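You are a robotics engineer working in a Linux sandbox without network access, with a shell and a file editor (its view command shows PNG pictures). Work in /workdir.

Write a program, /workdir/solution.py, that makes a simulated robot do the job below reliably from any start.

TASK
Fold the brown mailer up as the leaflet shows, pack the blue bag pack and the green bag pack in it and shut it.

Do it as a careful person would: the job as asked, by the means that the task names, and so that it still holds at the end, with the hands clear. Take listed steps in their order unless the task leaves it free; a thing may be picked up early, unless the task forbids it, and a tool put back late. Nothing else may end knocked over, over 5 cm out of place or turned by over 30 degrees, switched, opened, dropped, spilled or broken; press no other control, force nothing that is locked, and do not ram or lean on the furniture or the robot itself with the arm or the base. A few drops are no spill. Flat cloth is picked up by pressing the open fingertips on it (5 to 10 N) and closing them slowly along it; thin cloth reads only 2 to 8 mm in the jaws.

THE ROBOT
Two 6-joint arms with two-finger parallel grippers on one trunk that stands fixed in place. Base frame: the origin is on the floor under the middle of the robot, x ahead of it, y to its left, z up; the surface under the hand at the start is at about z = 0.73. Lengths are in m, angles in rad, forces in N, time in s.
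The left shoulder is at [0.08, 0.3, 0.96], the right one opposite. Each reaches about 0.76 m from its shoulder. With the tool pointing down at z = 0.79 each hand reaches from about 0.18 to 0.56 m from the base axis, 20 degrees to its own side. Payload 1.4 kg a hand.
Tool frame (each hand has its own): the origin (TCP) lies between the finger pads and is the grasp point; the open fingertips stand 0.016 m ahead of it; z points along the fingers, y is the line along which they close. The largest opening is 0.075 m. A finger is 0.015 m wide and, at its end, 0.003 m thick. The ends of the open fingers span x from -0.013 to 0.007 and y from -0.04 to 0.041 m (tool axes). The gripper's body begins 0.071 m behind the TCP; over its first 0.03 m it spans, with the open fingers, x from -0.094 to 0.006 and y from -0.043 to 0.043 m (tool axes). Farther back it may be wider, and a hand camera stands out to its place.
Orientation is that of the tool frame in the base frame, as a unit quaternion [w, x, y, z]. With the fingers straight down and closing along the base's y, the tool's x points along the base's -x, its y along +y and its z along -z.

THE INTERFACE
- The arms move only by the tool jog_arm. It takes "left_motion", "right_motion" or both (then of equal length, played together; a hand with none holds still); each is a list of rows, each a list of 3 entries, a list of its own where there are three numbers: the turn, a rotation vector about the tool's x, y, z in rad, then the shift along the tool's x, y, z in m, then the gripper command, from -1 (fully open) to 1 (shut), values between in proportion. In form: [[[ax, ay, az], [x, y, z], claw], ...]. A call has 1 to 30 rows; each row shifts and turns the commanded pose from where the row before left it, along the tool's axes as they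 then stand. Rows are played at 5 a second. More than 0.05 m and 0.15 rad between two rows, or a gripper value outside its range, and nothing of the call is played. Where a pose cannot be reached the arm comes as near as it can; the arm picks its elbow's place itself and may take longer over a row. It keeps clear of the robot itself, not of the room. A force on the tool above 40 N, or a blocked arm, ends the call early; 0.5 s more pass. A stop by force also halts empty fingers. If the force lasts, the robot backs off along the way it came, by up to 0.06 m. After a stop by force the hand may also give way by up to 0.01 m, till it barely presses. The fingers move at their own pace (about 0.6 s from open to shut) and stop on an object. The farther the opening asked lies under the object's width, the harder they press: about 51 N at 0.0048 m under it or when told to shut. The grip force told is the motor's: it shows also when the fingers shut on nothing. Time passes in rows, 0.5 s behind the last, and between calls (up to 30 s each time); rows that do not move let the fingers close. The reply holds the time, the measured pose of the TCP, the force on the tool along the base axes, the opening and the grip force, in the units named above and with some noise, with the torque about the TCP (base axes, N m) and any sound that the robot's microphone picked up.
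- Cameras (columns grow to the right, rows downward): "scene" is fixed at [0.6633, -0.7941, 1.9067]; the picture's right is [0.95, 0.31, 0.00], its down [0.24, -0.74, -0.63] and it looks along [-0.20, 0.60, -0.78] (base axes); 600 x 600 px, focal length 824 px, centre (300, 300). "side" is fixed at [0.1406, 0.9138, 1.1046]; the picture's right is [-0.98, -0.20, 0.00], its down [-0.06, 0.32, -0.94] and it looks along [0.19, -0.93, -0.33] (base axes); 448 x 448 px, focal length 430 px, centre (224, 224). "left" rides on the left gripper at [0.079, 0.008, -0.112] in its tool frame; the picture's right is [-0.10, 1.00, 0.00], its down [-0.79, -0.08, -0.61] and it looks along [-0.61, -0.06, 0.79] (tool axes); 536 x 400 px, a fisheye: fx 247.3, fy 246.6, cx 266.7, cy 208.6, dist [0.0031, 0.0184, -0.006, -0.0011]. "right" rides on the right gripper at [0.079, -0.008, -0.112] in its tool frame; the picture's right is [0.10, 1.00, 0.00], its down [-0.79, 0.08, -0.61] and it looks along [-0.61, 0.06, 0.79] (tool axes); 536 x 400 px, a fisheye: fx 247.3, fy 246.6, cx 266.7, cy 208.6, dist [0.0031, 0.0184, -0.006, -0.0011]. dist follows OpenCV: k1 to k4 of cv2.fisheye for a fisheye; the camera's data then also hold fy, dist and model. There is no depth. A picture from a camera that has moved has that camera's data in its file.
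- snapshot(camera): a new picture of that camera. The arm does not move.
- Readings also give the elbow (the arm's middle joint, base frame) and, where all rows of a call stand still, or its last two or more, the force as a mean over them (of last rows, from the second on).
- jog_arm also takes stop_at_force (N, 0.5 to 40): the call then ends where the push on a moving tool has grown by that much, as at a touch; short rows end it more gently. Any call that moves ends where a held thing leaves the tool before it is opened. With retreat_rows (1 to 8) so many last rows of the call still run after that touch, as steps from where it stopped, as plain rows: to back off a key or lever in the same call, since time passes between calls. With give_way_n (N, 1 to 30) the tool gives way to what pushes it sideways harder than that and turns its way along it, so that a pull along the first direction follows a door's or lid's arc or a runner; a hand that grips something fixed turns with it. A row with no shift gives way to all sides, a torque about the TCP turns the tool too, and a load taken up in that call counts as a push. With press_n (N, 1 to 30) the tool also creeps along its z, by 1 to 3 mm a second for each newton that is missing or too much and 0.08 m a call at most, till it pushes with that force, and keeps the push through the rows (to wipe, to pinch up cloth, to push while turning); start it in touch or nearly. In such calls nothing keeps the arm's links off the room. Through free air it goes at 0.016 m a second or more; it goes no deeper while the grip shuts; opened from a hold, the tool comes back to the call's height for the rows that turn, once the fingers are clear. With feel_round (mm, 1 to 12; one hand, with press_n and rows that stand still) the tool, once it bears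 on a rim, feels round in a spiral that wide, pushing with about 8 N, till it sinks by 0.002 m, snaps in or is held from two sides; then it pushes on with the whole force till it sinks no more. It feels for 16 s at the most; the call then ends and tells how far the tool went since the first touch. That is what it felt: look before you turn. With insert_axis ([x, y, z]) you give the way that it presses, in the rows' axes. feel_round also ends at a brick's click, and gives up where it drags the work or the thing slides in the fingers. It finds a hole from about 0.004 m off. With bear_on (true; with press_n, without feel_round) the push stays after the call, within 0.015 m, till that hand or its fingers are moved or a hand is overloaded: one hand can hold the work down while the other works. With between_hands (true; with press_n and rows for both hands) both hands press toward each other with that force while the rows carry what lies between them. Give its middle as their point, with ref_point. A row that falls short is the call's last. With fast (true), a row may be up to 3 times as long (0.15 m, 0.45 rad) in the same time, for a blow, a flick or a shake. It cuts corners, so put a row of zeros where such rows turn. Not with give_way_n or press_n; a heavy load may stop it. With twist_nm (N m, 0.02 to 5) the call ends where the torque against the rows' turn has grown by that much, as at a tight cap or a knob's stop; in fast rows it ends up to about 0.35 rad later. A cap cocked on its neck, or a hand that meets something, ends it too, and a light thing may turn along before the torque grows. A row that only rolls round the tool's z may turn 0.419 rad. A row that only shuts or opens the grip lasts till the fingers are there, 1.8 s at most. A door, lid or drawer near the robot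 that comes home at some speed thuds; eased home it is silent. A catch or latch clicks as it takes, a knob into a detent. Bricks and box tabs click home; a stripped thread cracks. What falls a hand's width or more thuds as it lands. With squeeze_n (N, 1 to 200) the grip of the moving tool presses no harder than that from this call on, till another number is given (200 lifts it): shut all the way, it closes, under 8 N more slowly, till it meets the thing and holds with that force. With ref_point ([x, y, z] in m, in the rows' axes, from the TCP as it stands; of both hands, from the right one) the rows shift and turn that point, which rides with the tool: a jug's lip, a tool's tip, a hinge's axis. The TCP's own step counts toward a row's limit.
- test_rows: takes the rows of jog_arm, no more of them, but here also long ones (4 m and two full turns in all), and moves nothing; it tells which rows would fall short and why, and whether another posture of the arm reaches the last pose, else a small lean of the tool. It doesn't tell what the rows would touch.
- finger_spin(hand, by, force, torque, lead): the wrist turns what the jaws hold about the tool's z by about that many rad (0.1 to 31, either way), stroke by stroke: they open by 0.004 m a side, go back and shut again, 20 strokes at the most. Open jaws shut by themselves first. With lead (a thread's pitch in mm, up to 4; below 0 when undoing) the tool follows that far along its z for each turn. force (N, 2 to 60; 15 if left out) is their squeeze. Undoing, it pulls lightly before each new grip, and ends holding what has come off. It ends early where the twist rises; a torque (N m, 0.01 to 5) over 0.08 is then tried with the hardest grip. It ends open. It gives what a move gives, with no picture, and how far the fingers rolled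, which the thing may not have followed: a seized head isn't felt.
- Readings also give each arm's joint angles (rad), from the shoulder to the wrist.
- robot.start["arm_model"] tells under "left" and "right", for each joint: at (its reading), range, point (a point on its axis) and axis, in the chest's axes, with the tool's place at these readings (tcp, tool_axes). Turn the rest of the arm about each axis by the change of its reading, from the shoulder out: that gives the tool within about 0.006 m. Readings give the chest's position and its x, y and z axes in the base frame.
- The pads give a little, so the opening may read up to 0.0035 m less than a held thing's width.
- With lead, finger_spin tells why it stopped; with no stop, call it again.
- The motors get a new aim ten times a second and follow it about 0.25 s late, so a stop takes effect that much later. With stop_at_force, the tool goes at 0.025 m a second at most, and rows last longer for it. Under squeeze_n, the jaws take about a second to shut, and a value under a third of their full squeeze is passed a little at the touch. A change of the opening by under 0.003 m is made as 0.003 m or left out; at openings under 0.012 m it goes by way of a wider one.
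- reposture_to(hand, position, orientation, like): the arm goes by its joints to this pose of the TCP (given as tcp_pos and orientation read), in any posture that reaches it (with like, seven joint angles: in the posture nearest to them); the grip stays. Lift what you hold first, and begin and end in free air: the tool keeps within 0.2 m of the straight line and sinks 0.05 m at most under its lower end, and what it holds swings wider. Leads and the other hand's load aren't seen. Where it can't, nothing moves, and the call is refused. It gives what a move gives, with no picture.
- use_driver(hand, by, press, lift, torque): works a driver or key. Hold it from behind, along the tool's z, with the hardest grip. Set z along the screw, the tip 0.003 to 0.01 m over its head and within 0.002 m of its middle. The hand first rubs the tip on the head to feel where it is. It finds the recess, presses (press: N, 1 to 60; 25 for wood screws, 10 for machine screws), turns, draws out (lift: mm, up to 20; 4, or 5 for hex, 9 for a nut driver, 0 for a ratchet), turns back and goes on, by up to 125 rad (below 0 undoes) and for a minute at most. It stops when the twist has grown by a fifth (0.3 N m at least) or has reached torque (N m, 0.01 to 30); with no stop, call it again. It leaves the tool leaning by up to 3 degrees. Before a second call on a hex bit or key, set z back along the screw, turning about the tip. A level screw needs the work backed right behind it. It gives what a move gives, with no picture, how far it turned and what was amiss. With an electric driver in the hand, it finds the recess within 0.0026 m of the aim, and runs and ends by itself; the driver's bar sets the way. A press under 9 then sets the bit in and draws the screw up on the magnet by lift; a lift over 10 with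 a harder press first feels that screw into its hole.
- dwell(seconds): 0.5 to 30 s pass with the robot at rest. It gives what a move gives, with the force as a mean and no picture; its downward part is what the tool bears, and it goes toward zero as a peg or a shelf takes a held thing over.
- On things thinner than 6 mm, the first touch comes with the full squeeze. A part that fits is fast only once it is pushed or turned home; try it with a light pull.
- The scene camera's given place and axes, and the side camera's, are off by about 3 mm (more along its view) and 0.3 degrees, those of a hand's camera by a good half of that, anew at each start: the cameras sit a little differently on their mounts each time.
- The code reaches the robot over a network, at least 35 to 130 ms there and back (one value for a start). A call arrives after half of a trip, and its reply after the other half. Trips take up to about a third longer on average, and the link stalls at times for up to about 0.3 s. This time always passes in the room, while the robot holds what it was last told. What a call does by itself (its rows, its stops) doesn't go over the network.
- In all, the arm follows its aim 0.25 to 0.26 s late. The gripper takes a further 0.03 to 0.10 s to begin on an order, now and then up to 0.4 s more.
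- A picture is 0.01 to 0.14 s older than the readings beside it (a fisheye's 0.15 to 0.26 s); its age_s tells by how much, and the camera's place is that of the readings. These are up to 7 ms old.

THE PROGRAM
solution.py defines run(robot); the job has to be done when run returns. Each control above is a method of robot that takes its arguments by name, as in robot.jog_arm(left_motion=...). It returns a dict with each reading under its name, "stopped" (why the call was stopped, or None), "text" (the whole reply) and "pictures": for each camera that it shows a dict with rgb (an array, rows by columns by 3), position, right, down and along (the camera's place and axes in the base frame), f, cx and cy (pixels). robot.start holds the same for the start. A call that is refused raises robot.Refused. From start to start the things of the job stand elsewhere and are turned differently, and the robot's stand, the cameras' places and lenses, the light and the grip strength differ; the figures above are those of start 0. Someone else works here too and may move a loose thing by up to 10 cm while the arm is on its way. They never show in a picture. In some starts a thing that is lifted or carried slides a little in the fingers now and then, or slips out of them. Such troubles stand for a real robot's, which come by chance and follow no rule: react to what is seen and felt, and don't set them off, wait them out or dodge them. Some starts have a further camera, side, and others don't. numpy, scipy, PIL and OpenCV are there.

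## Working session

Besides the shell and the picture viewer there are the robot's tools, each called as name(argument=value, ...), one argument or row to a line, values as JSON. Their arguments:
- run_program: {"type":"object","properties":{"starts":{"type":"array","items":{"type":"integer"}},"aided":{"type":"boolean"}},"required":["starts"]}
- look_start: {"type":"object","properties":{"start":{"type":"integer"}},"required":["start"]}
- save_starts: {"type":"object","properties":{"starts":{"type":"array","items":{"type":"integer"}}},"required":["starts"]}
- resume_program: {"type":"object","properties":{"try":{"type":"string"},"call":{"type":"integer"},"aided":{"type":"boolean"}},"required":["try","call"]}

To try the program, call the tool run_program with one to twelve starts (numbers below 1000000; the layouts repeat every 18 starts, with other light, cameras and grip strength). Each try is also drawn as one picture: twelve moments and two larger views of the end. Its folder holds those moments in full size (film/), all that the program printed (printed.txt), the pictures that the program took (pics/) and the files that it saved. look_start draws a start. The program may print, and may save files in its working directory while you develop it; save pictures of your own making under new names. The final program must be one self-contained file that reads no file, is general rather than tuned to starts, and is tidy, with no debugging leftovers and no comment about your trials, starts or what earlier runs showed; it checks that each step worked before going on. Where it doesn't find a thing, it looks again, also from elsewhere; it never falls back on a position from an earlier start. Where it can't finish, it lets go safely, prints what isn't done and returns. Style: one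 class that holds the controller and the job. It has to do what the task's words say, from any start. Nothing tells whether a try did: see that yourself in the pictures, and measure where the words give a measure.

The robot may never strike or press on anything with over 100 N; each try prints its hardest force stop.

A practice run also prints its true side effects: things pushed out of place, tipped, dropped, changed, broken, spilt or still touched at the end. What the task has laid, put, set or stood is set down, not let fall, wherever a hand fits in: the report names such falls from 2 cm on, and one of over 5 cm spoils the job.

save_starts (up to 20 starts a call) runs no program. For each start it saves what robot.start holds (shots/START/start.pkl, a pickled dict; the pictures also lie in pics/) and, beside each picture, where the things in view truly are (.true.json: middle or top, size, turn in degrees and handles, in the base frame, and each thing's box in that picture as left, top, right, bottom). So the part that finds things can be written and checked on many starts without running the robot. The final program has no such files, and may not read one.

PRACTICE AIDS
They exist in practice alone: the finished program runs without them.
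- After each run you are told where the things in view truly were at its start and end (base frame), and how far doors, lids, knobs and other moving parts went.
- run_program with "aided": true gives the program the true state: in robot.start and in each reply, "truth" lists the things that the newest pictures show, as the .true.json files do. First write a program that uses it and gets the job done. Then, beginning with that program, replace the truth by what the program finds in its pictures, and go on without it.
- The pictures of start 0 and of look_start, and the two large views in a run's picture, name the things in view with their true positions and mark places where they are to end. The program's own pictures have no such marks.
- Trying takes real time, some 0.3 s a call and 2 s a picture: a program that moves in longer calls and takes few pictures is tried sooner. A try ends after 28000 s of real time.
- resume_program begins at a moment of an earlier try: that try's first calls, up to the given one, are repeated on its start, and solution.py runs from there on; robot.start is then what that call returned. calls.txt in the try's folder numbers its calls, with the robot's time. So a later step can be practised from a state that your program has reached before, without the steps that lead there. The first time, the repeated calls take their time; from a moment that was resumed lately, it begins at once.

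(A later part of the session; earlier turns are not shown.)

```bash
cd /workdir && cat src/2_sight.py src/3_survey.py
```

```text
    # ----------------------------------------------------------------------- sight

    def picture(self, camera):
        """A picture with its camera's pose, its colours as shares of brightness, and what blocks it."""
        lens = self.robot.snapshot(camera=camera)['pictures'][camera]
        rgb = cv2.GaussianBlur(lens['rgb'].astype(np.float32), (0, 0), 0.7)
        total = rgb.sum(2) + 40
        view = SimpleNamespace(lens=lens, light=total / 3, tint=rgb / total[..., None],
                               warmth=(rgb[..., 0] - rgb[..., 2]) / total,
                               origin=(np.array(lens['position']) - [0, 0, TABLE]) * 1000,
                               axes=np.array([lens['right'], lens['down'], lens['along']]).T)
        for hand, name in NAME.items():
            if name == camera:
                p, R = self.read_pose(hand)
                q = self.read_joints(hand)
                view.arm = hand, q, self.target[hand] - q, R.T @ (lens['position'] - p), R.T @ view.axes
                view.origin, view.axes = self.camera_pose(*view.arm)
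        rays = pixel_rays(view, 4)
        ground = view.origin - rays * view.origin[2] / np.minimum(rays[..., 2:], -0.01)
        bench = (np.abs(ground[..., :2] - [450, 0]) < [250, 480]).all(-1)
        clear, bench = (cv2.resize(np.float32(mask), rgb.shape[1::-1]) > 0.6
                        for mask in (~self.blocked(view.origin, rays), bench))
        view.clear = np.float32(clear & (view.light > 30))
        table = np.percentile(np.r_[view.warmth[bench & clear], 0], 25)
        view.card = np.float32(np.clip((view.warmth - table - 0.075) / 0.025, -1, 1) * view.clear)
        return view

    def camera_pose(self, hand, q, lag, offset, axes, error=None):
        e = self.error[hand] if error is None else error
        p, R = self.sensed_pose(hand, q, lag, e)
        return (p + R @ (offset + axes @ e[12:15]) - [0, 0, TABLE]) * 1000, R @ axes @ rot(e[15:18])

    def blocked(self, origin, rays):
        """Which rays from a camera meet the arms or the robot's stand."""
        balls = np.vstack([self.balls(hand, self.read_joints(hand), self.read_width(hand)) for hand in NAME]) - [*origin, 0]
        x, y, z, radius = balls[np.linalg.norm(balls[:, :3], axis=1) > balls[:, 3] + 5].T
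        along = np.clip(rays @ [x, y, z], 0, None)
        hidden = (x ** 2 + y ** 2 + z ** 2 - along ** 2 < (radius + 3) ** 2).any(-1)
        for height in (50, 90, 130):
            level = origin + rays * min(height - origin[2], 0) / np.minimum(rays[..., 2:], -0.01)
            hidden |= (level[..., 0] < 175) & (np.abs(level[..., 1]) < 440)
        return hidden

    @staticmethod
    def plan_view(view, grid, image):
        """An image's values at the points of a grid, less their median; NaN where they are hidden."""
        pixels = project(view, grid)
        values, hidden = sample(image, pixels), ~(sample(view.clear, pixels) > 0.5)
        values[hidden] = np.nan
        return values if hidden.all() else values - np.nanmedian(values, axis=(0, 1))

    @staticmethod
    def card_map(views, grid):
        """Summed over the views: +1 where a point shows brown card, -1 where it does not, 0 where it is hidden."""
        return sum(np.nan_to_num(sample(view.card, project(view, grid))) for view in views)

    @staticmethod
    def rims(place, angles):
        """Points along the edges of both faces of every panel, in the base frame, and the edges' directions."""
        turn, parts = spin(place[2]), []
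        for name, (R, t) in panel_poses(angles).items():
            parts += [((points @ R.T + t) @ turn.T + [*place[:2], 0], along @ (turn @ R).T) for points, along in RIMS[name]]
        return [np.vstack(part) for part in zip(*parts)]

    def find_edges(self, view, place, angles, reach):
        """Where the outline that the mailer should show against the table is really seen."""
        points, along = self.rims(place, angles)
        cover, pixels = silhouette(view, points), project(view, points)
        scale = view.lens['f'] / np.linalg.norm(view.origin - points, axis=1, keepdims=True)
        along = project(view, points + along) - pixels
        length = np.linalg.norm(along, axis=1, keepdims=True)
        index = np.tile(np.flatnonzero(length > 0.35 * scale), 2)
        normal = along[index, ::-1] / length[index] * np.repeat([(1, -1), (-1, 1)], len(index) // 2, axis=0)
        beyond = pixels[index, None] + (normal * np.maximum(3 * scale[index], 2))[:, None] * np.array([[1], [1.6], [2.2]])
        bare = ((sample(cover, beyond) < 0.5) & (sample(view.clear, beyond) > 0.5)).all(1)
        index, normal = index[bare], normal[bare]
        apart = (pixels[index] - pixels[index, None]) @ [1, 1j] / (normal @ [1, 1j] * scale[index, 0])[:, None]
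        outdone = (np.abs(apart.imag) < 3.5) & (apart.real > 0.1) & (apart.real < 10) & (normal @ normal.T > 0.7)
        index, normal = index[~outdone.any(1)], normal[~outdone.any(1)]
        if not len(index):
            return index, normal, normal, np.zeros(0, bool)
        grain, steps = np.maximum(1.2 * scale[index], 1), np.arange(-reach - 1.5, reach + 1.6, 0.5)
        lines = pixels[index, None] + (normal * grain)[:, None] * steps[:, None]
        warmth, light = sample(view.warmth, lines), sample(view.light, lines)
        drop = np.nan_to_num(warmth[:, :-4] - warmth[:, 4:]) * (light[:, 4:] > 35)
        peak = drop[:, 1:-1].argmax(1) + 1
        before, top, after = (drop[np.arange(len(peak)), peak + i] for i in (-1, 0, 1))
        offset = steps[peak + 2] + np.clip((before - after) / np.minimum(before - 2 * top + after, -1e-6) / 4, -0.5, 0.5)
        return index, pixels[index] + normal * grain * offset[:, None], normal / grain, top > 0.03

    def fit_outline(self, scene, spread, reaches):
        """Fit the variables of `scene`, which gives views, place and angles, to the edges seen.

        Returns the variables, the share of the outline that agrees, and its length in points."""
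        x = np.zeros(len(spread))
        for reach in reaches:
            views, place, angles = scene(x)
            edges = [self.find_edges(view, place, angles, reach) for view in views]
            strong = np.concatenate([edge[3] for edge in edges])

            def misses(x):
                views, place, angles = scene(x)
                points = self.rims(place, angles)[0]
                return np.concatenate([((project(view, points[index]) - seen) * normal).sum(1)
                                       for view, (index, seen, normal, _) in zip(views, edges)])

            miss, slope = jacobian(misses, x, spread)
            prior, step = 1 + reach ** 2 / 10, np.zeros(len(x))
            for _ in range(4):
                weighted = slope.T * strong / (1 + ((miss + slope @ step) / max(0.6, reach / 5)) ** 2)
                step = -np.linalg.solve(weighted @ slope + prior * np.eye(len(x)), weighted @ miss + prior * x / spread)
            x = x + step * spread
        agree = strong & (np.abs(misses(x)) < 1.5)
        return x, agree.sum() / max(len(agree), 1), len(agree)

    def fit_place(self, views, place, angles, reaches, loose=()):
        """Refine the mailer's place, and the angles of the `loose` panels."""
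        def scene(x):
            return views, place + x[:3], {**angles, **{name: angles[name] + change for name, change in zip(loose, x[3:])}}

        x, share, count = self.fit_outline(scene, np.array([10, 10, 4] + [5] * len(loose), float), reaches)
        return (*scene(x)[1:], share, count)

    @staticmethod
    def search(grid, layers, turns):
        """Best place and turn for square patterns on their maps, and its share of the top score."""
        size = len(layers[0][1])
        best = (-np.inf,)
        for turn in turns:
            matrix = cv2.getRotationMatrix2D((size // 2, size // 2), float(turn), 1)
            scores = sum(cv2.matchTemplate(np.float32(image), cv2.warpAffine(np.float32(pattern), matrix, (size, size)),
                                           cv2.TM_CCORR) for image, pattern in layers)
            _, score, _, (column, row) = cv2.minMaxLoc(scores)
            best = max(best, (score, *grid[row + size // 2, column + size // 2, :2], turn))
        return np.array(best[1:], float), best[0] / sum(np.abs(pattern).sum() for _, pattern in layers)

    def search_flat(self, views):
        """The place at which the flat blank best covers the card seen in the views."""
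        grid, patch = plan_grid(6, -150, 1050, 600), plan_grid(6, -300, 301, 300)
        card = self.card_map(views, grid)
        return self.search(grid, [(card, flat_shape(patch) * 2.0 - flat_shape(patch, 30))], range(-180, 180, 4))[0]

    def search_near(self, views):
        """The place, within a push of the known one, at which the mailer best lies on the card seen."""
        points = np.vstack([(rim_points(PANELS[name][3], inset=5)[0] @ R.T + t)[::4]
                            for name, (R, t) in panel_poses(self.angle).items()])
        shifts = plan_grid(8, -144, 145, 144).reshape(-1, 1, 3) + [*self.place[:2], 0]
        best = (-np.inf,)
        for turn in self.place[2] + np.arange(-60, 61, 5):
            cards = [self.card_map([view], shifts + points @ spin(turn).T) for view in views]
            scores = sum(np.minimum(card, 3 * card).sum(1) for card in cards)
            best = max(best, (scores.max(), *shifts[scores.argmax(), 0, :2], turn))
        return np.array(best[1:])

    def search_fold(self, views, place, angles, name):
        """The folds at which a panel best explains the card seen; where several do, the nearest to the known ones."""
        def score(folds):
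            rims = self.rims(place, {**angles, **folds})[0]
            area = sum((silhouette(view, rims) * view.card).sum() *
                       (np.linalg.norm(view.origin - rims[0]) / view.lens['f']) ** 2 for view in views)
            return area - 12 * abs(folds[name] - angles[name])

        if name[0] == 'outer':
            return max((side_folds(name[1], state) for state in SIDE_STATES), key=score)
        return max(({name: angle} for angle in (angles[name], *range(0, 121, 8))), key=score)

    def search_pack(self, name, view, near=None, top=17, half=27.5):
        """A pack's place and how well it matches: a coloured band between two white ends."""
        if near is None:
            step, grid, turns = 4, plan_grid(4, 80, 850, 680, top - 4), range(0, 180, 6)
        else:
            step, turns = 1.5, near[2] + np.arange(-20, 21, 2)
            grid = plan_grid(step, -130, 130, 130, top) + [*near[:2], 0]
        strength = self.plan_view(view, grid, view.tint) @ PACK_TINT[name]
        least = max(0.035, 0.55 * np.percentile(np.nan_to_num(strength), 98))
        colour = np.nan_to_num(np.clip((strength - least) / 0.015, -1, 1))
        white = np.nan_to_num(np.clip(self.plan_view(view, grid, np.log(view.light)) / 0.3, -1, 1))
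        x, y, _ = np.abs(np.moveaxis(plan_grid(step, -72, 73, 72), -1, 0))
        band, ring, ends = (x < 38) & (y < half), (x < 46) & (y < half + 7.5), (x > 40) & (x < 56) & (y < half - 1.5)
        return self.search(grid, [(colour, band * 2.0 - ring), (white, ends * 0.7)], turns)

    def fit_camera(self, view, reaches):
        """The view as it must have been taken for the mailer to lie at its known place."""
        def scene(x):
            turn, moved = rot(x[3:] * DEG), SimpleNamespace(**vars(view))
            moved.origin, moved.axes = view.origin + x[:3], turn @ view.axes
            return [moved], self.place, self.angle

        x, share, count = self.fit_outline(scene, np.array([15, 15, 10, 4, 4, 4.0]), reaches)
        return scene(x)[0][0], share, count

    def look(self, *unknown):
        """Measure where the mailer is and how its `unknown` panels and its lid stand."""
        loose = list(dict.fromkeys(unknown + self.loose))

        def fits(place):
            angles = dict(self.angle)
            rough = self.fit_place(views, place, angles, (14, 10, 7))[0]
            for name in unknown:
                angles.update(self.search_fold(views, rough, angles, name))
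            starts = [{**angles, name: angles[name] + change} for name in loose[:2] for change in (-7, 7)]
            return [self.fit_place(views, place, start, (14, 10, 7, 5, 3, 2, 2), loose) for start in [angles] + starts]

        hands = [hand for hand in NAME if hand != self.holder]
        for ahead in (310, 400, 250):
            self.park(*hands, ahead=ahead)
            views = [self.picture(camera) for camera in ['scene'] + [NAME[hand] for hand in hands]]
            found = fits(self.place)
            if max(fit[2] for fit in found) < 0.75:
                found += fits(self.search_near(views))
            best = max(fit[2] for fit in found)
            place, angles, share, count = next(fit for fit in found if fit[2] > best - 0.03)
            self.report('look', place, angles, share, count, unknown)
            if share > 0.42 and count > 60:
                self.place, self.angle = place, angles
                return
        raise Trouble('the mailer is not seen')

    # ---------------------------------------------------------------------- survey

    def find_room(self, views):
        """How far ahead the leaflet stands, from the brown drawings on it; sets the working depth."""
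        grid = plan_grid(4, self.place[0], 1000, 400)
        on_blank = flat_shape((grid - [*self.place[:2], 0]) @ spin(self.place[2]), 25)
        brown = cv2.erode(np.uint8(self.card_map(views, grid) > 0.5), np.ones((3, 3))) & ~on_blank
        rows = np.flatnonzero(np.cumsum(brown.sum(1)) > 12)
        self.limit = grid[rows[0], 0, 0] - 20 if len(rows) else self.blank_middle()[0] + 260
        self.depth = float(np.interp(self.limit, (640, 690, 800, 840), (400, 435, 435, 465)))

    def blank_middle(self):
        return self.place[:2] + spin(self.place[2])[:2] @ BLANK_MIDDLE

    def find_blank(self):
        """Set the flat blank's place from new pictures; if it is hidden, move the arms and look again."""
        for y in (400, 520, 250, 400):
            views = [self.picture('scene')]
            place, _, share, count = self.fit_place(views, self.search_flat(views), self.angle, (8, 5, 3, 2, 2))
            self.report('blank', place, share, count)
            if share > 0.6 and count > 100:
                self.place = place
                return views
            self.go({hand: self.free((300, hand * y, 230), (0,)) for hand in NAME}, rest=2)
        raise Trouble('the flat mailer is not found')

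    def calibrate(self, hand, turns):
        """Learn an arm's errors from pictures of the blank, taken with the hand in several attitudes."""
        x, y = self.blank_middle()
        x, y = np.clip(x - 20, 340, self.limit - 190), y + hand * 30
        azimuth = np.arctan2(y - hand * 300, x - 80) / DEG

        def pose(heel, roll, pitch):
            legs = [self.free(np.array([x, y, 100]) - back * spin(azimuth)[:, 0],
                              (azimuth + hand * heel * share, hand * roll * share, pitch), 75)
                    for share in (1, 0.8, 0.6, 0.4) for back in (0, 40, 80, 120, 160)]
            return next((leg for leg in legs if self.ease(hand, leg) > 0.15), legs[-1])

        self.sightings[hand] = []
        for turn in turns + [None]:
            self.go({hand: pose(*turn) if turn else self.aside(hand)}, rest=4)
            view = self.picture(NAME[hand])
            seen, share, count = self.fit_camera(view, (24, 17, 12, 8, 5, 3, 2, 2)[2 * (len(self.sightings[hand]) > 1):])
            self.report('camera', seen.origin - view.origin, rotvec(seen.axes @ view.axes.T) / DEG, share, count)
            if share > 0.6 and count > 60:
                self.sightings[hand].append((view.arm, seen.origin, seen.axes))
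                self.refit_arm(hand)
        return len(self.sightings[hand]) > 0.75 * len(turns)

    def refit_arm(self, hand):
        """Fit the arm's errors to its sightings; straight ahead of its shoulder it reads nearly true."""
        ahead = np.array([0.4, hand * 0.3, 0.85])
        q = self.unchain(self.links[hand], ahead, DOWN)

        def misses(error):
            parts = [(error - ERROR_MEAN) / ERROR_SPREAD, (self.true_pose(hand, q, error)[0] - ahead) / 0.004]
            for arm, origin, axes in self.sightings[hand]:
                p, R = self.camera_pose(*arm, error)
                parts += [(p - origin) / 0.7, rotvec(R @ axes.T) / (0.2 * DEG)]
            return np.concatenate(parts)

        for _ in range(2):
            miss, slope = jacobian(misses, self.error[hand], ERROR_SPREAD)
            self.error[hand] = self.error[hand] - ERROR_SPREAD * np.linalg.lstsq(slope, miss, rcond=None)[0]

    def calibrate_arms(self, turns):
        """Calibrate both arms against the scene camera; repeat it if the blank was moved meanwhile."""
        for _ in range(3):
            before = self.place
            good = [self.calibrate(hand, turns) for hand in NAME]
            self.find_blank()
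            if all(good) and np.abs(self.place - before).max() < 2:
                return
        raise Trouble('the hand cameras do not agree with the scene camera')

    def survey(self):
        self.park(LEFT, RIGHT)
        self.find_room(self.find_blank())
        self.calibrate_arms(SURVEY_TURNS[:3])

    def drag_blank(self, goal):
        """Press the blank with both hands and slide it toward `goal`."""
        grid = plan_grid(10, -110, 270, 210).reshape(-1, 3)
        grid = grid[flat_shape(grid, -22)]
        places = np.linspace(self.place, goal, 13)
        halfway = grid @ spin(places[6, 2]).T + [*places[6, :2], 0]
        middle = halfway.mean(0)
        hover, stroke = {}, {}
        for hand in NAME:
            point = grid[np.argmin(np.hypot(1.5 * (halfway[:, 0] - self.depth - 10), halfway[:, 1] - middle[1] - hand * 170))]
            path = [spin(place[2]) @ point + [*place[:2], 3] for place in places]
            turn, press = (-hand * 65, 0, -25), np.array([0, 0, -8.0])
            hover[hand] = self.free(path[0] + [0, 0, 40], turn, 0)
            stroke[hand] = ([self.spot(path[0], turn, rows=5), self.spot(path[0], turn, push=press, rows=3)] +
                            [self.spot(b, turn, push=press + 4.5 * (b - a) / (np.linalg.norm(b - a) + 0.3), rows=1)
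                             for a, b in zip(path, path[1:])] +
                            [self.spot(path[-1], turn, push=press, rows=2), self.spot(path[-1], turn, rows=2),
                             self.spot(path[-1] + [0, 0, 40], turn, rows=3), self.aside(hand)])
        self.go(hover)
        self.go(stroke)

    def align_blank(self):
        """Bring the blank before the robot, its lid ahead and to one side."""
        self.park(LEFT, RIGHT)
        self.find_blank()
        side = LEFT if wrap(self.place[2]) > 0 else RIGHT
        goal = np.array([self.depth, -side * 40, side * 62])
        outline = self.rims(np.zeros(3), self.angle)[0]
        for _ in range(16):
            turn = wrap(goal[2] - self.place[2])
            if abs(turn) < 5 and np.abs(goal - self.place)[:2].max() < 18:
                self.mirror = side
                return
            heading = self.place[2] + np.clip(turn, -35, 35)
            shift = goal[:2] + spin(goal[2])[:2] @ BLANK_MIDDLE - self.blank_middle()
            x, y = self.blank_middle() + np.clip(shift, -70, 70) - spin(heading)[:2] @ BLANK_MIDDLE
            x = min(x, max(self.limit, self.depth + 225) - (outline @ spin(heading)[0]).max())
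            self.drag_blank((x, y, heading))
            self.find_blank()
        raise Trouble('the mailer cannot be brought before the robot')

    # ----------------------------------------------------------------------- packs

    def find_pack(self, name, hand):
        """Search the table for a pack, first on one hand's side, and return its place."""
        views, height = [], 200 + self.angle['back'] / 2
        for side, x, y in ((hand, 420, 350), (hand, 290, 400), (hand, 450, 170), (-hand, 420, 350), (-hand, 290, 400)):
            self.go({side: self.free((x, side * y, height), (0, 0, -8), 75), -side: self.aside(-side)}, rest=3)
            for camera in (NAME[side], 'scene'):
                views.append(self.picture(camera))
                place, score = self.search_pack(name, views[-1])
                self.report('pack', name, place, score)
                if score > 0.62:
                    return place
        place, score = max((self.search_pack(name, view, top=45, half=12) for view in views), key=lambda found: found[1])
        self.report('edge', name, place, score)
        if score > 0.5:
            self.topple_pack(place)
        raise Trouble(f'the {name} pack is not found lying flat')

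    def topple_pack(self, place):
        """Lay a pack that stands on its edge flat again, toward the middle of the table."""
        hand, top, across = LEFT if place[1] > 0 else RIGHT, np.r_[place[:2], 40], spin(place[2])[:, 1]
        across *= np.sign(across[:2] @ ((self.depth, hand * 300) - place[:2]))
        turn = self.pack_grasp(hand, place)[1]
        self.go({hand: self.free(top - 40 * across + [0, 0, 50], turn, 0), -hand: self.aside(-hand)})
        self.go({hand: [self.spot(top - 40 * across, turn), self.spot(top + 25 * across, turn, pace=6),
                        self.spot(top + 25 * across + [0, 0, 50], turn)]})

    def pack_grasp(self, hand, place):
        """How easily the jaws lie across a pack, and the best attitude for it."""
        return max((min(0.25, *(self.ease(hand, self.spot((*place[:2], z), (heel, 0, pitch), 75)) for z in (4, 70))) -
                    abs(pitch + 20) / 300, (wrap(heel), 0, pitch))
                   for heel in (place[2], place[2] + 180) for pitch in (-30, -20, -5, 10))

    def grip_pack(self, name, hand, place):
        """Come down on a pack, looking at it on the way, and close the jaws on it.

        Returns the grip's place and attitude, and how far toward the hand's heel the pack's middle lies."""
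        def sight(height, **more):
            point = np.r_[place[:2], height]
            self.go({hand: dict(self.spot(point, turn, 75), **more)}, rest=4)
            seen, score = self.search_pack(name, self.picture(NAME[hand]), place)
            self.report('near', name, seen, score)
            return seen, score, point - self.where(hand)[0]

        for _ in range(6):
            ease, turn = self.pack_grasp(hand, place)
            if ease < 0.08:
                self.shove_pack(hand, place)
                place = self.find_pack(name, hand)
                continue
            seen, score, _ = sight(70, swing=True, pace=0.035)
            if score < 0.58 or np.hypot(*(seen - place)[:2]) > 20:
                place = seen if score >= 0.58 else self.find_pack(name, hand)
                continue
            place, turn = seen, (turn[0] + wrap(2 * (seen[2] - turn[0])) / 2, *turn[1:])
            seen, score, miss = sight(32, pace=0.01)
            point = np.r_[place[:2] + np.clip(miss[:2], -12, 12), 0]
            if score > 0.4 and np.hypot(*(seen - place)[:2]) < 12:
                self.go({hand: self.spot(point + [0, 0, 5], turn, pace=6)}, rest=2)
                self.trace('astride', hand)
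                if self.where(hand)[0][2] < 12:
                    self.go({hand: self.spot(point + [0, 0, 5], turn, 0, rows=7)}, squeeze_n=10)
                    self.trace('gripped', hand)
                    if 50 < self.read_width(hand) < 60:
                        return point, turn, (seen - self.where(hand)[0])[:2] @ spin(turn[0])[:2, 0]
            self.go({hand: [self.spot(*self.where(hand), 75, rows=4), self.spot(point + [0, 0, 70], turn)]}, squeeze_n=200)
        raise Trouble(f'the {name} pack cannot be gripped')

    def shove_pack(self, hand, place):
        """Slide a pack that lies too near or too far for a grip toward an easy place, with the fingertips on it."""
        top, way = np.r_[place[:2], 17], np.r_[(400, hand * 330) - place[:2], 0]
        way /= np.linalg.norm(way)
        heel = np.arctan2(place[1] - hand * 300, place[0] - 80) / DEG
        turn = max(((heel + swerve, 0, pitch) for swerve in (0, -70, 70) for pitch in (-40, -10, 15)),
                   key=lambda turn: min(self.ease(hand, self.spot(top + [0, 0, z], turn, 0)) for z in (0, 40)))
        self.go({hand: self.free(top + [0, 0, 40], turn, 0)})
        self.go({hand: [self.spot(top, turn, pace=7), self.spot(top, turn, push=(0, 0, -5), rows=3),
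                        self.spot(top + 70 * way, turn, push=2 * way - [0, 0, 5], pace=10),
                        self.spot(top + 70 * way + [0, 0, 60], turn)]})

    def move_pack_aside(self, name, hand):
        """Lay a pack well to the side, where the folding does not reach it and a hand takes it easily."""
        place = self.find_pack(name, hand)
        hand = LEFT if place[1] > 0 else RIGHT
        goal = np.array([self.depth - 25, hand * 470, 0])
        if any(np.hypot(*(goal - other)[:2]) < 130 for other in self.packs.values()):
            goal += [120, -hand * 40, 0]
        for _ in range(4):
            if abs(place[1]) > 400 and place[0] < goal[0] + 60 and self.pack_grasp(hand, place)[0] > 0.2:
                self.packs[name] = place
                return
            point, turn, _ = self.grip_pack(name, hand, place)
            final = (0, 0, turn[2])
            self.go({hand: [self.spot(point + [0, 0, 15], turn), self.spot(goal + [0, 0, 15], final),
                            self.spot(goal + [0, 0, 4], final, pace=7)]}, rest=1)
            self.trace('aside', hand)
            self.go({hand: [self.spot(goal + [0, 0, 4], final, 75, rows=4), self.spot(goal + [0, 0, 70], final)]},
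                    rest=3, squeeze_n=200)
            place, score = self.search_pack(name, self.picture(NAME[hand]), goal * [1, 1, 0])
            self.report('laid', name, place, score)
            if score < 0.58:
                place = self.find_pack(name, hand)
        raise Trouble(f'the {name} pack cannot be moved aside')
```

```bash
cd /workdir && cat src/5_walls.py src/6_sides.py
```

```text
    # -------------------------------------------------------- front and back walls

    def on_wall(self, crease, along, radius, slope, lean, width=0, press=0, moment=0, bend=0, **more):
        """Jaws on a wall whose crease lies at X = crease and which rises at `slope` from -X, or on its ear, bent by `bend`.

        `press` keeps the crease on the table while `moment` bends the wall over the base."""
        up = np.array([-np.cos(slope * DEG), 0, np.sin(slope * DEG)])
        ear = rot(up * bend * DEG)
        through = (crease - np.sign(crease) * 1000 * moment / max(press, 1), np.clip(along, -75, 75), 0)
        return self.leg((crease, 90, 1.5) + radius * up + (along - 90) * ear[:, 1], ear @ attitude(-90, 90 - slope, -lean),
                        width, push=(0, 0, -press), at=through, **more)

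    def check_grip(self, hand, what):
        self.trace('grip ' + what, hand)
        if not 1 < self.read_width(hand) < 9:
            raise Trouble(f'the {what} is not in the jaws')

    def take_front_wall(self, hand, along):
        def jaws(radius, width, **more):
            return self.on_wall(-54, along + (radius - 32) * np.tan(30 * DEG), radius, self.angle['front'], 30, width, **more)

        self.go({hand: dict(jaws(110, 56), swing=True)})
        self.go({hand: [jaws(75, 56), jaws(48, 56 if self.angle['front'] > 60 else 36, pace=10), jaws(44, 30, rows=2),
                        jaws(32, 26, pace=7), jaws(32, 0, rows=4)]})
        self.check_grip(hand, 'front wall')
        self.holder, self.held_place = hand, self.place

    def slide(self, hand, grip, place, lift=0):
        """Slide the mailer to `place`; `grip` gives the holding hand's leg for a lift and a place."""
        change = np.subtract(place, self.held_place)
        count = int(max(np.hypot(*change[:2]) / 30, abs(change[2]) / 8)) + 1
        self.go({hand: [grip(lift, place=self.held_place + change * i / count) for i in range(count + 1)] +
                       [grip(0, place=place, rows=2)]})
        self.place = self.held_place = np.array(place, float)

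    def carry(self, along, slope, place, lift=4):
        """Slide the mailer to `place` by its front wall."""
        self.slide(self.holder, lambda up, **more: self.on_wall(-54, along, 32 + up, slope, 30, **more), place, lift)

    def start_front_wall(self):
        """One hand pinches the flat wall's edge up a little, the other slips under and folds it."""
        self.align_blank()
        lifter, folder = self.mirror, -self.mirror
        inset, tilt = ((-44, 3.5), (-44, 3.5), (-45.5, 3), (-42.5, 3), (-44, 2))[self.attempt]

        def lift(roll, width, push=(0, 0, 0), height=6, rows=3):
            return self.leg((inset, 45, height), (-90, roll, -12), width, fingertip(1, max(width, 70)), push, rows=rows)

        def wedge(x, height=3.5, **more):
            return self.leg((x, -66, height), (-90, 66, 0), 26, fingertip(-1, 24), **more)

        def fold(slope, lift=0, width=0, **more):
            return self.on_wall(-54, -66, 41 + lift, slope, 0, width, **more)

        self.go({lifter: dict(lift(tilt, 75, height=70, rows=None), swing=True), folder: dict(wedge(-150, 70), swing=True)})
        self.go({lifter: [lift(tilt, 75, height=20), lift(tilt, 75, rows=4)],
                 folder: [wedge(-140, 22, rows=3), wedge(-135, 12, rows=3)]})
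        self.go({lifter: lift(tilt, 75, (0, 0, -17), rows=4)})
        self.go({lifter: lift(tilt, 54, (2, 0, -17), rows=5)}, squeeze_n=7)
        self.go({lifter: lift(-6, 54, (2, 0, -17), rows=5)})
        self.trace('pinch', lifter)
        if self.read_width(lifter) < 54.8:
            raise Trouble('the edge of the front wall is not pinched')
        self.go({lifter: lift(-8, 54, (2, 0, -17), rows=1), folder: wedge(-130, push=(0, 0, -2), rows=4)})
        self.go({folder: wedge(-93, push=(1.8, 0, -2), rows=5)})
        self.trace('wedge', folder)
        self.go({folder: self.leg((-92.5, -66, 15.5), (-90, 66, 0), 0, rows=4)}, rest=2)
        self.check_grip(folder, 'front wall')
        self.go({folder: fold(28, press=6, moment=0.35, rows=3)})
        self.go({lifter: [lift(-6, 75), lift(-15, 75, height=70, rows=None), self.aside(lifter)]}, squeeze_n=200)
        self.go({folder: [fold(slope, press=7, moment=0.35) for slope in (45, 60, 75, 90)]})
        self.wait(8)
        self.go({folder: [fold(70, press=4, moment=0.2), fold(50)]})
        self.held_place = self.place
        self.slide(folder, lambda up, **more: fold(50, up, **more), (self.depth, -self.mirror * 30, self.mirror * 90), 4)
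        self.go({folder: [fold(50, 0, 24, rows=3), fold(50, 59, 24)]})

    def turn_blank(self, y, turn):
        """Hold the front wall from the side away from the lid, and slide the mailer round."""
        if not self.holder:
            self.take_front_wall(-self.mirror, -25)
        self.carry(-25, self.angle['front'], (self.depth, self.mirror * y, self.mirror * turn))

    def start_back_wall(self):
        """One hand keeps the back wall flat while the other swings the base up by the front wall."""
        def swung(angle, pull=4.0):
            a, slope = angle * DEG, 50 + angle * 0.6
            hinge = np.array([54 - 108 * np.cos(a), -25, 1.5 + 108 * np.sin(a)])
            point = hinge + 32 * np.array([-np.cos(slope * DEG), 0, np.sin(slope * DEG)])
            return self.leg(point, (-90, 90 - slope, -30), 0, push=pull * np.array([np.sin(a), 0, np.cos(a)]), at=hinge)

        def press(back, force=0, **more):
            return self.leg((70 + 0.65 * back, -20, 4 + back), (-90, -33, 0), 0, push=(0, 0, -force), **more)

        self.turn_blank(-70, 103)
        holder, presser = self.holder, -self.holder
        self.go({presser: [dict(press(80), swing=True), press(15), press(0, rows=3), press(0, 18, rows=5)]})
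        self.go({holder: [swung(angle) for angle in range(10, 81, 10)]})
        self.wait(25)
        self.trace('swung', holder, presser)
        self.go({holder: [swung(angle, (angle - 40) / 10) for angle in range(70, 39, -10)]})
        self.go({presser: [press(0, rows=3), press(80), self.aside(presser)]})
        self.go({holder: [swung(angle, 0) for angle in range(30, -1, -10)]})
        self.check_grip(holder, 'front wall')

    def stand_front_wall(self):
        """Bend the front wall far over the base, so that it springs back to upright."""
        def fold(slope, press):
            return self.on_wall(-54, -25, 32, slope, 30, press=press, moment=press * 0.055)

        if not self.holder:
            self.turn_blank(-70, 103)
        self.go({self.holder: [fold(slope, 8) for slope in range(67, 148, 10)]})
        self.wait(25)
        self.go({self.holder: [fold(135, 6), fold(120, 4), fold(105, 2), fold(90, 0)]})
        self.check_grip(self.holder, 'front wall')
        self.angle['front'] = 87
        self.turn_blank(-100, 40)
        self.look()

    def stand_back_wall(self):
        """Do the same with the back wall, holding it by an ear."""
        folder = self.mirror

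        def fold(angle, width=0, back=0, press=0, **more):
            return self.on_wall(54, 121 + back * np.sin(56 * DEG), 34 + back * np.cos(56 * DEG), 180 - angle, 56,
                                width, press, press * 0.055, np.interp(angle, (115, 155), (0, -24)), **more)

        if not self.holder and self.angle['back'] < 65:
            self.turn_blank(-100, 40)
            self.look()
        start = self.angle['back']
        self.go({folder: [dict(fold(start, 50, 110), swing=True), fold(start, 50, 50), fold(start, 40, pace=10),
                          fold(start, rows=5)]})
        self.check_grip(folder, 'back ear')
        if self.holder:
            self.go({self.holder: [self.on_wall(-54, along, radius, 70, 30, width, rows=4, place=self.held_place)
                                   for along, radius, width in ((-25, 32, 0), (-25, 32, 30), (10, 95, 30))] +
                                  [self.aside(self.holder)]})
        self.angle['front'] = 81
        self.holder, self.held_place = None, self.place
        self.go({folder: [fold(angle, press=8) for angle in (55, 65, 75)]})
        self.slide(folder, lambda _, **more: fold(72, **more), (min(self.depth, 430), -folder * 130, 0))
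        self.go({folder: [fold(angle, press=8) for angle in range(89, 160, 10)]})
        self.wait(25)
        self.snap('scene')
        self.trace('over', folder)
        self.go({folder: [fold(145, press=7), fold(131, press=5), fold(117, press=3), fold(103, press=1), fold(89)]})
        self.slide(folder, lambda _, **more: fold(89, **more), (430, 0, 0))
        self.go({folder: [fold(89, 30, rows=4), fold(89, 30, 70)]})

    # --------------------------------------------------------- ears and side walls

    def front_grip(self, tip=0, press=14, lean=0):
        """The holder's leg, with the mailer tipped toward the holder's side or the front wall leaning out."""
        turn, pivot = rot([-tip * DEG, 0, 0]), np.array([0, 93, 0])
        point = pivot + turn @ ((-54 - 32 * np.sin(lean * DEG), 48, 33.5) - pivot)
        return self.leg(point, turn @ attitude(-90, lean, -30), 0, push=(0, 0, -press),
                        at=(-54, 93 if tip else 35, 0), rows=4, place=self.held_place, mirror=self.holder)

    def take_box(self, hand):
        """Have a hand grip the upright front wall on its own side."""
        if self.holder != hand:
            if self.place[2] * hand < -20:
                self.turn_box(-hand, 0, 0)
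            if self.holder:
                self.release_box()
                self.look()
            self.mirror = hand
            self.go({hand: dict(self.on_wall(-80, 130, 140, 88, 25, 44), swing=True)})
            self.take_front_wall(hand, 48)
            self.angle['front'] = 89
        self.mirror = hand

    def release_box(self):
        def jaws(crease, along, radius, width, **more):
            return self.on_wall(crease, along, radius, 89, 30, width, place=self.held_place, mirror=hand, **more)

        hand, self.holder = self.holder, None
        self.go({hand: [jaws(-54, 48, 32, 0, rows=3), jaws(-54, 48, 32, 30, rows=4), jaws(-54, 70, 100, 30)]})
        if self.place[2] * hand > 30:
            self.go({hand: [self.free((275, hand * y, 170), (-hand * 90,)) for y in (-40, 120)]})
        else:
            self.go({hand: jaws(-80, 130, 140, 30)})

    def hold_box(self, hand):
        """Have a hand keep the mailer pressed on the table, square to the robot, for the other to work on."""
        if self.holder != hand:
            self.take_box(hand)
            self.carry(48, 90, (430, 0, 0), lift=2)
            self.go({hand: self.front_grip()})
            self.look()
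        self.mirror = -hand

    def turn_box(self, hand, y, turn):
        """Turn the mailer so that its lid stands out of a wrist's way, and let go of it."""
        if self.holder or np.abs(self.place - (440, hand * y, hand * turn)).max() > 15:
            self.take_box(hand)
            self.carry(48, 90, (440, hand * y, hand * turn), lift=2)
            self.release_box()
            self.look()

    def fold_ear(self, hand, end):
        """Sweep an ear (end -1 front, +1 back) far inward with the shut fingertips."""
        def sweep(angle, clear=4, radius=31, height=18, force=0, **more):
            a = angle * DEG
            along, outward = np.array([-end * np.sin(a), np.cos(a), 0]), np.array([end * np.cos(a), np.sin(a), 0])
            point = np.array([end * 55, 90, height]) + radius * along + clear * outward
            roll = np.interp(angle, (30, 130), (0, -30)) if end > 0 else 0
            return self.leg(point, (86, roll, 24), 0, push=-force * outward, **more)

        self.hold_box(-hand)
        self.go({hand: [dict(sweep(0, 26, 80, 90), swing=True), sweep(0, 26, 45, 30), sweep(0, 20)]})
        self.go({hand: [sweep(angle, force=1.2) for angle in np.linspace(10, 142 + 6 * end, 11)]}, rest=2)
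        self.trace('ear', hand)
        self.wait(25)
        self.go({hand: [sweep(120), sweep(90), sweep(90, 50, height=40), sweep(90, 90, height=90)]})

    def nudge_back_wall(self, hand):
        """Push the back wall upright from behind, reaching in under the lid's wing."""
        def finger(x, out=0, **more):
            return self.leg((x, 74 + out, 30 + out / 2), (0, -67, -15), 0, **more)

        self.go({hand: [dict(finger(70, 110), swing=True), finger(88, 40), finger(88),
                        finger(57, push=(-1.5, 0, 0), pace=6)]}, rest=2)
        self.trace('nudged', hand)
        self.go({hand: [finger(75, rows=3), finger(65, 110)]})
        self.angle['back'] = 88
        self.look()

    def roll_side(self, hand):
        """Lift a side flap by its edge, stand it up, roll it over the ears and seat it."""
        def finger(y, z, roll, pitch, width, force=(0, 0), **more):
            return self.leg((-10, y, z), (0, roll, pitch), width, fingertip(-1, width), push=(0, *force), **more)

        def lift(angle, force=1.0, **more):
            c, s = np.cos(angle * DEG), np.sin(angle * DEG)
            return finger(93 + 100 * c, 100 * s, np.interp(angle, (45, 90), (-45, -10)), np.interp(angle, (10, 60), (0, -36)),
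                          np.interp(angle, (60, 90), (0, 20)), (-force * s, force * c), **more)

        def over(angle, radius=40, **more):
            c, s = np.cos(angle * DEG), np.sin(angle * DEG)
            y = 89 - radius * s + 2 * c
            width = np.clip(np.interp(angle, (90, 135), (108, 97)) - y, 12, 62)
            return finger(y, 60 + radius * c + 2 * s, np.interp(angle, (90, 160), (-10, 0)), -36, width,
                          (-2.5 * c, -2.5 * s), **more)

        def astride(angle, force=1.5):
            c, s = np.cos(angle * DEG), np.sin(angle * DEG)
            return self.leg((-10, 93 + 42 * c + 3 * s, 42 * s), (0, max(angle - 112, -62), np.interp(angle, (40, 90), (-10, -36))),
                            66, fingertip(1, 66), push=(0, -force * s, force * c), pace=10)

        self.hold_box(-hand)
        for _ in range(2):
            if self.angle['back'] < 86:
                self.nudge_back_wall(hand)
        if self.angle['outer', hand] > 72:
            self.go({hand: [dict(finger(150, 130, 0, -36, 38), swing=True), finger(72, 90, 0, -36, 38)]})
            return self.seat_side(hand)
        if self.angle['top', hand] + self.angle['inner', hand] > 60 and self.angle['outer', hand] > 30:
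            self.go({hand: [dict(finger(150, 130, -62, -10, 66), swing=True), finger(150, 85, -62, -10, 66)] +
                           [astride(angle) for angle in (35, 50, 65, 78, 90)]})
            self.snap(NAME[hand])
            self.trace('astride', hand)
        else:
            self.go({-hand: [self.front_grip(0, 2), self.front_grip(9, 2)],
                     hand: [dict(finger(260, 70, -45, 0, 0), swing=True), finger(245, 12, -45, 0, 0)]})
            self.go({hand: lift(6, 0, pace=10)})
            self.go({-hand: self.front_grip(), hand: lift(14, rows=4)})
            self.trace('under', hand)
            self.go({hand: [lift(angle) for angle in (25, 35, 45, 55, 67, 80, 92)] + [over(20)]})
            self.trace('up', hand)
            self.go({hand: [over(angle, pace=10) for angle in (35, 50, 65, 80, 95)]})
        self.go({hand: [over(angle, pace=10) for angle in (110, 125, 140, 155, 170)]})
        self.snap(NAME[hand])
        self.trace('over', hand)
        self.seat_side(hand)

    def seat_side(self, hand):
        """Squeeze the rolled side flat low down, then stroke it downward till its two tabs click.

        The front wall has to lean out a little, or the side's top comes to rest on it."""
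        def jaws(height, width, press=0, **more):
            return self.leg((-10, 96, height), (0, 0, -36), width, fingertip(1, max(width, 10)), (0, 0, -press), **more)

        for lean in (2.5, 4.5, 0.5, 6.5, -1):
            self.go({hand: [jaws(28, 38, rows=4), jaws(16, 38, rows=6), jaws(18, 0, rows=7)], -hand: self.front_grip(lean=lean)},
                    squeeze_n=200)
            self.trace('squeezed', hand)
            if not 5 < self.read_width(hand) < 17:
                raise Trouble('the rolled side is not in the jaws')
            with suppress(Trouble):
                self.go({hand: [jaws(18, 0, rows=2), jaws(10, 0, 15.5, rows=8), jaws(10, 0, 15.5, rows=2)]}, squeeze_n=8)
            self.snap(NAME[hand])
            self.trace('stroked', hand)
            self.go({hand: jaws(14, 0, rows=4), -hand: self.front_grip()})
            if self.clicks >= 2:
                self.angle.update(side_folds(hand, SEATED))
                self.go({hand: [jaws(16, 28, rows=4), self.leg((-50, 91, 90), (0, 0, -36), 28)]}, squeeze_n=200)
                return
        raise Trouble('the tabs do not click')
```

```bash
cd /workdir && cat dev.py; cat lf.sh lt.sh; cat t10.py; cat solution.py; nproc
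```

```text
"""dev harness: truth, marks, logs"""
import numpy as np,pickle,re
from job import *
np.set_printoptions(precision=1,suppress=True,linewidth=200)
def key(n):
    w=n.split()[2:]
    s={'left':1,'right':-1}.get(w[0])
    if s: return ({'front ear':'front ear','back ear':'back ear','outer wall':'outer','wall top':'top','inner wall':'inner','lid wing':'wing'}[' '.join(w[1:])],s)
    return w[0]
def short(k): return k if isinstance(k,str) else 'LR'[k[1]<0]+''.join(w[0] for w in k[0].split())
class Spy:
    def __init__(s,robot,job): s.r=robot;s.j=job;s.start=robot.start;s.Refused=robot.Refused
    def __getattr__(s,name):
        def f(**k):
            r=getattr(s.r,name)(**k);j=s.j
            j.n+=1;j.note(r)
            e=dict(kind=name,n=j.n,r={a:b for a,b in r.items() if a not in('pictures','truth')},truth=dict(j.truth),target=dict(j.target),error=dict(j.error),place=j.place.copy(),angle=dict(j.angle),st={a:(b.copy() if isinstance(b,(dict,set)) else b) for a,b in j.__dict__.items() if a not in('robot','log','reading','sounds')})
            if name=='snapshot': e.update(c=k['camera'],cam=r['pictures'][k['camera']],r={a:b for a,b in j.reading.items() if a not in('pictures','truth')},kind='snap')
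            j.log.append(e)
            if r.get('stopped') or any('out of reach' in a for a in r): j.say(f"STOP {j.n} {r['stopped']} {[(a,r[a]) for a in r if 'out of reach' in a]}")
            for a in r:
                if 'sound' in a or 'hear' in a: j.say(f'SOUND {j.n} {r[a]}')
            return r
        return f
class Dev(MailerJob):
    DRY=False
    def __init__(s,robot,resume=None):
        s.n=0;s.truth={};s.log=[]
        if resume:
            if isinstance(resume[1],int):
                e=[e for e in pickle.load(open(f'/workdir/runs/{resume[0]}/log.pkl','rb'))['log'] if e['n']==resume[1]][0];st=dict(e['st'],reading=e['r'],sounds=[])
            else: st=pickle.load(open(f'/workdir/runs/{resume[0]}/state_{resume[1]}.pkl','rb'))
            if 'cmd' in st:
                robot.start['arm_model']=st['model'];MailerJob.__init__(s,robot)
                for h,n in NAME.items():
                    s.command[h]=st['cmd'][n];s.width[h]=(1-st['grip'][n])*37.5;s.error[h]=st['par'][n];s.target[h]=st['qc'][n];s.aim[h]=st['aim'][n];s.heading[h]=st['dir'][n];s.sightings[h]=st['obs'][n]
                s.n=st['n'];s.truth=st['truth']
            else: s.adrift=set();s.clicks=0;s.__dict__.update(st)
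            if not s.DRY and 'left_tcp_pos' in robot.start: s.reading=robot.start
        else: MailerJob.__init__(s,robot)
        s.robot=Spy(robot,s);s.note(robot.start)
    def note(s,r):
        t=r.get('truth')
        if t:
            for x in (t['things'] if isinstance(t,dict) else t): s.truth[x['name']]=dict(x,n=s.n)
    def tplace(s):
        m=s.truth['brown mailer'];return np.array([m['centre'][0]*1000,m['centre'][1]*1000,wrap(m['yaw']+90)])
    def tangles(s): return {key(n):t['now'] for n,t in s.truth.items() if 'now' in t}
    def cheat(s,*cams):
        for c in cams: s.robot.snapshot(camera=c)
        s.place=s.tplace();s.angle.update(s.tangles())
    def trace(s,tag,*hands):
        o=f'[{s.n}] {tag}'
        for h in hands: o+=f" {NAME[h][0]}{s.frame()[0].T@(s.where(h)[0]-[*s.place[:2],0])} F{s.frame()[0].T@s.reading[NAME[h]+'_wrist_force']} w{s.read_width(h):.1f}"
        if 'brown mailer' in s.truth:
            m=s.truth['brown mailer'];o+=f" | {s.tplace().round().astype(int)} z{m['centre'][2]*1000-731.5:.0f} t{m['tilt']} "+' '.join(f"{short(key(n))}={t['now']:.0f}"+('' if t['n']==s.n else '?') for n,t in sorted(s.truth.items()) if 'now' in t and abs(t['now'])>1.9 and not re.search(s.HIDE,n))
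        s.say(o,tag)
    def view(s,*a,**k): pass
    def withdraw(s):
        import sys
        s.say(f'[{s.n}] WITHDRAW {sys.exc_info()[1]}');MailerJob.withdraw(s)
    QUIET=();HIDE='xx'
    def report(s,tag,*a):
        if tag=='look':
            pl,an,sh,c,un=a;o=f'[{s.n}] look {pl} {sh:.2f} {c} '
            T=s.tangles() if 'brown mailer' in s.truth else None
            if T is not None: o+=f"err {(pl-s.tplace()+180)%360-180} t{s.truth['brown mailer']['tilt']} "
            o+=' '.join(f'{short(k)}={v:.0f}'+(f"({T.get(k,0):.0f})" if T is not None else '') for k,v in an.items() if k in un+s.loose or T is not None and abs(T.get(k,0)-v)>10)
            return s.say(o,tag)
        o=f'[{s.n}] {tag} '+' '.join(f'{x:.2f}' if isinstance(x,(float,np.floating)) else str(x) for x in a)
        if tag=='blank' and 'brown mailer' in s.truth: o+=f' err {(a[0]-s.tplace()+180)%360-180}'
        if tag in('pack','near','laid','inside') and a[0]+' bag pack' in s.truth:
            t=s.truth[a[0]+' bag pack'];o+=f" err {(a[1]-[t['centre'][0]*1000,t['centre'][1]*1000,t['yaw']]+90)%180-90}"
        s.say(o,tag)
    def say(s,o,tag=''):
        open('full.txt','a').write(o+'\n')
        if not(s.QUIET is True or tag in s.QUIET): print(o)
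    def snap(s,*cams):
        for c in cams: s.robot.snapshot(camera=c)
    def mark(s,name):
        st={k:v for k,v in s.__dict__.items() if k not in('robot','log')};st['reading']={k:v for k,v in s.reading.items() if k!='pictures'}
        pickle.dump(st,open(f'state_{name}.pkl','wb'));s.say(f"MARK {name} {s.n} t={s.reading.get('time_s')}",'mark')
    def save(s): pickle.dump(dict(log=s.log,links=s.links,truth=s.truth),open('log.pkl','wb'))
    def out_of_reach(s,routes):
        for h,st in routes.items():
            for i,x in enumerate(st):
                if s.slack(h,x[0])<-.05: (print if s.DRY else s.say)(f'REACH {s.n} {NAME[h]} {i} {len(st)} {np.array2string(x[0],precision=2)}');break
        if not s.DRY: raise Trouble('reach')
def main(f,resume=None):
    def run(robot):
        d=Dev(robot,resume)
        try: f(d)
        except Trouble as e: print('TROUBLE',e);d.trace('end',1,-1)
        finally: d.save()
    return run
#!/bin/bash
grep -v -E "\] (camera|blank|pack|near|laid)" runs/$1/full.txt | sed -E 's/ F\[[^]]*\]//g' | cut -c1-${2:-190}
#!/bin/bash
# lt.sh RUN FROM-MARK [lines] : log after a mark, finished panels hidden
awk -v m="MARK $2" 'index($0,m){p=1} p' runs/$1/full.txt | grep -v -E "\] (camera|blank|near|laid)" | sed -E 's/ [LR](be|fe|i|o|t)=[0-9?-]+//g; s/ z-?0 t0//; s/ (back|front)=(89|9[01])\??//g; s/ [LR]w=10[2-4]\??//g' | cut -c1-${4:-200} | head -${3:-40}
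import build,pickle,glob
from dev import *
class Rb: start=dict(pickle.load(open('/workdir/shots/14/start.pkl','rb')));Refused=Exception
Rb.start.pop('truth',None)
runs=sorted(glob.glob('runs/061*/state_ready.pkl'))
for heel,pitch,x0 in((88,50,430),(88,44,430),(88,38,430),(88,50,410),(88,44,410),(88,44,450)):
    o=[]
    for r in runs:
        d=Dev(Rb,(r.split('/')[1],'ready'));d.place=np.array([x0+5,0,0.]);d.angle.update(back=89,lid=0);w=9
        for hand in(1,-1):
            d.mirror=hand
            for y,ahead,width in((190,-25,65),(122,-25,65),(122,0,65),(110,28,65),(82,40,65),(55,28,45),(45,5,0),(125,40,65),(170,40,65)):
                leg=d.leg(d.panel_point('lid',(165,y,ahead)),(heel,0,pitch),width,fingertip(1,width));q=d.posture(hand,leg);w=min(w,d.slack(hand,q),q[2]-.1)
        o.append(w)
    print(heel,pitch,x0,np.round(o,2).tolist())
import sys; sys.path.insert(0,'/workdir')
from dev import *
def f(d):
    d.QUIET=True
    d.work()
run=main(f)
2
```

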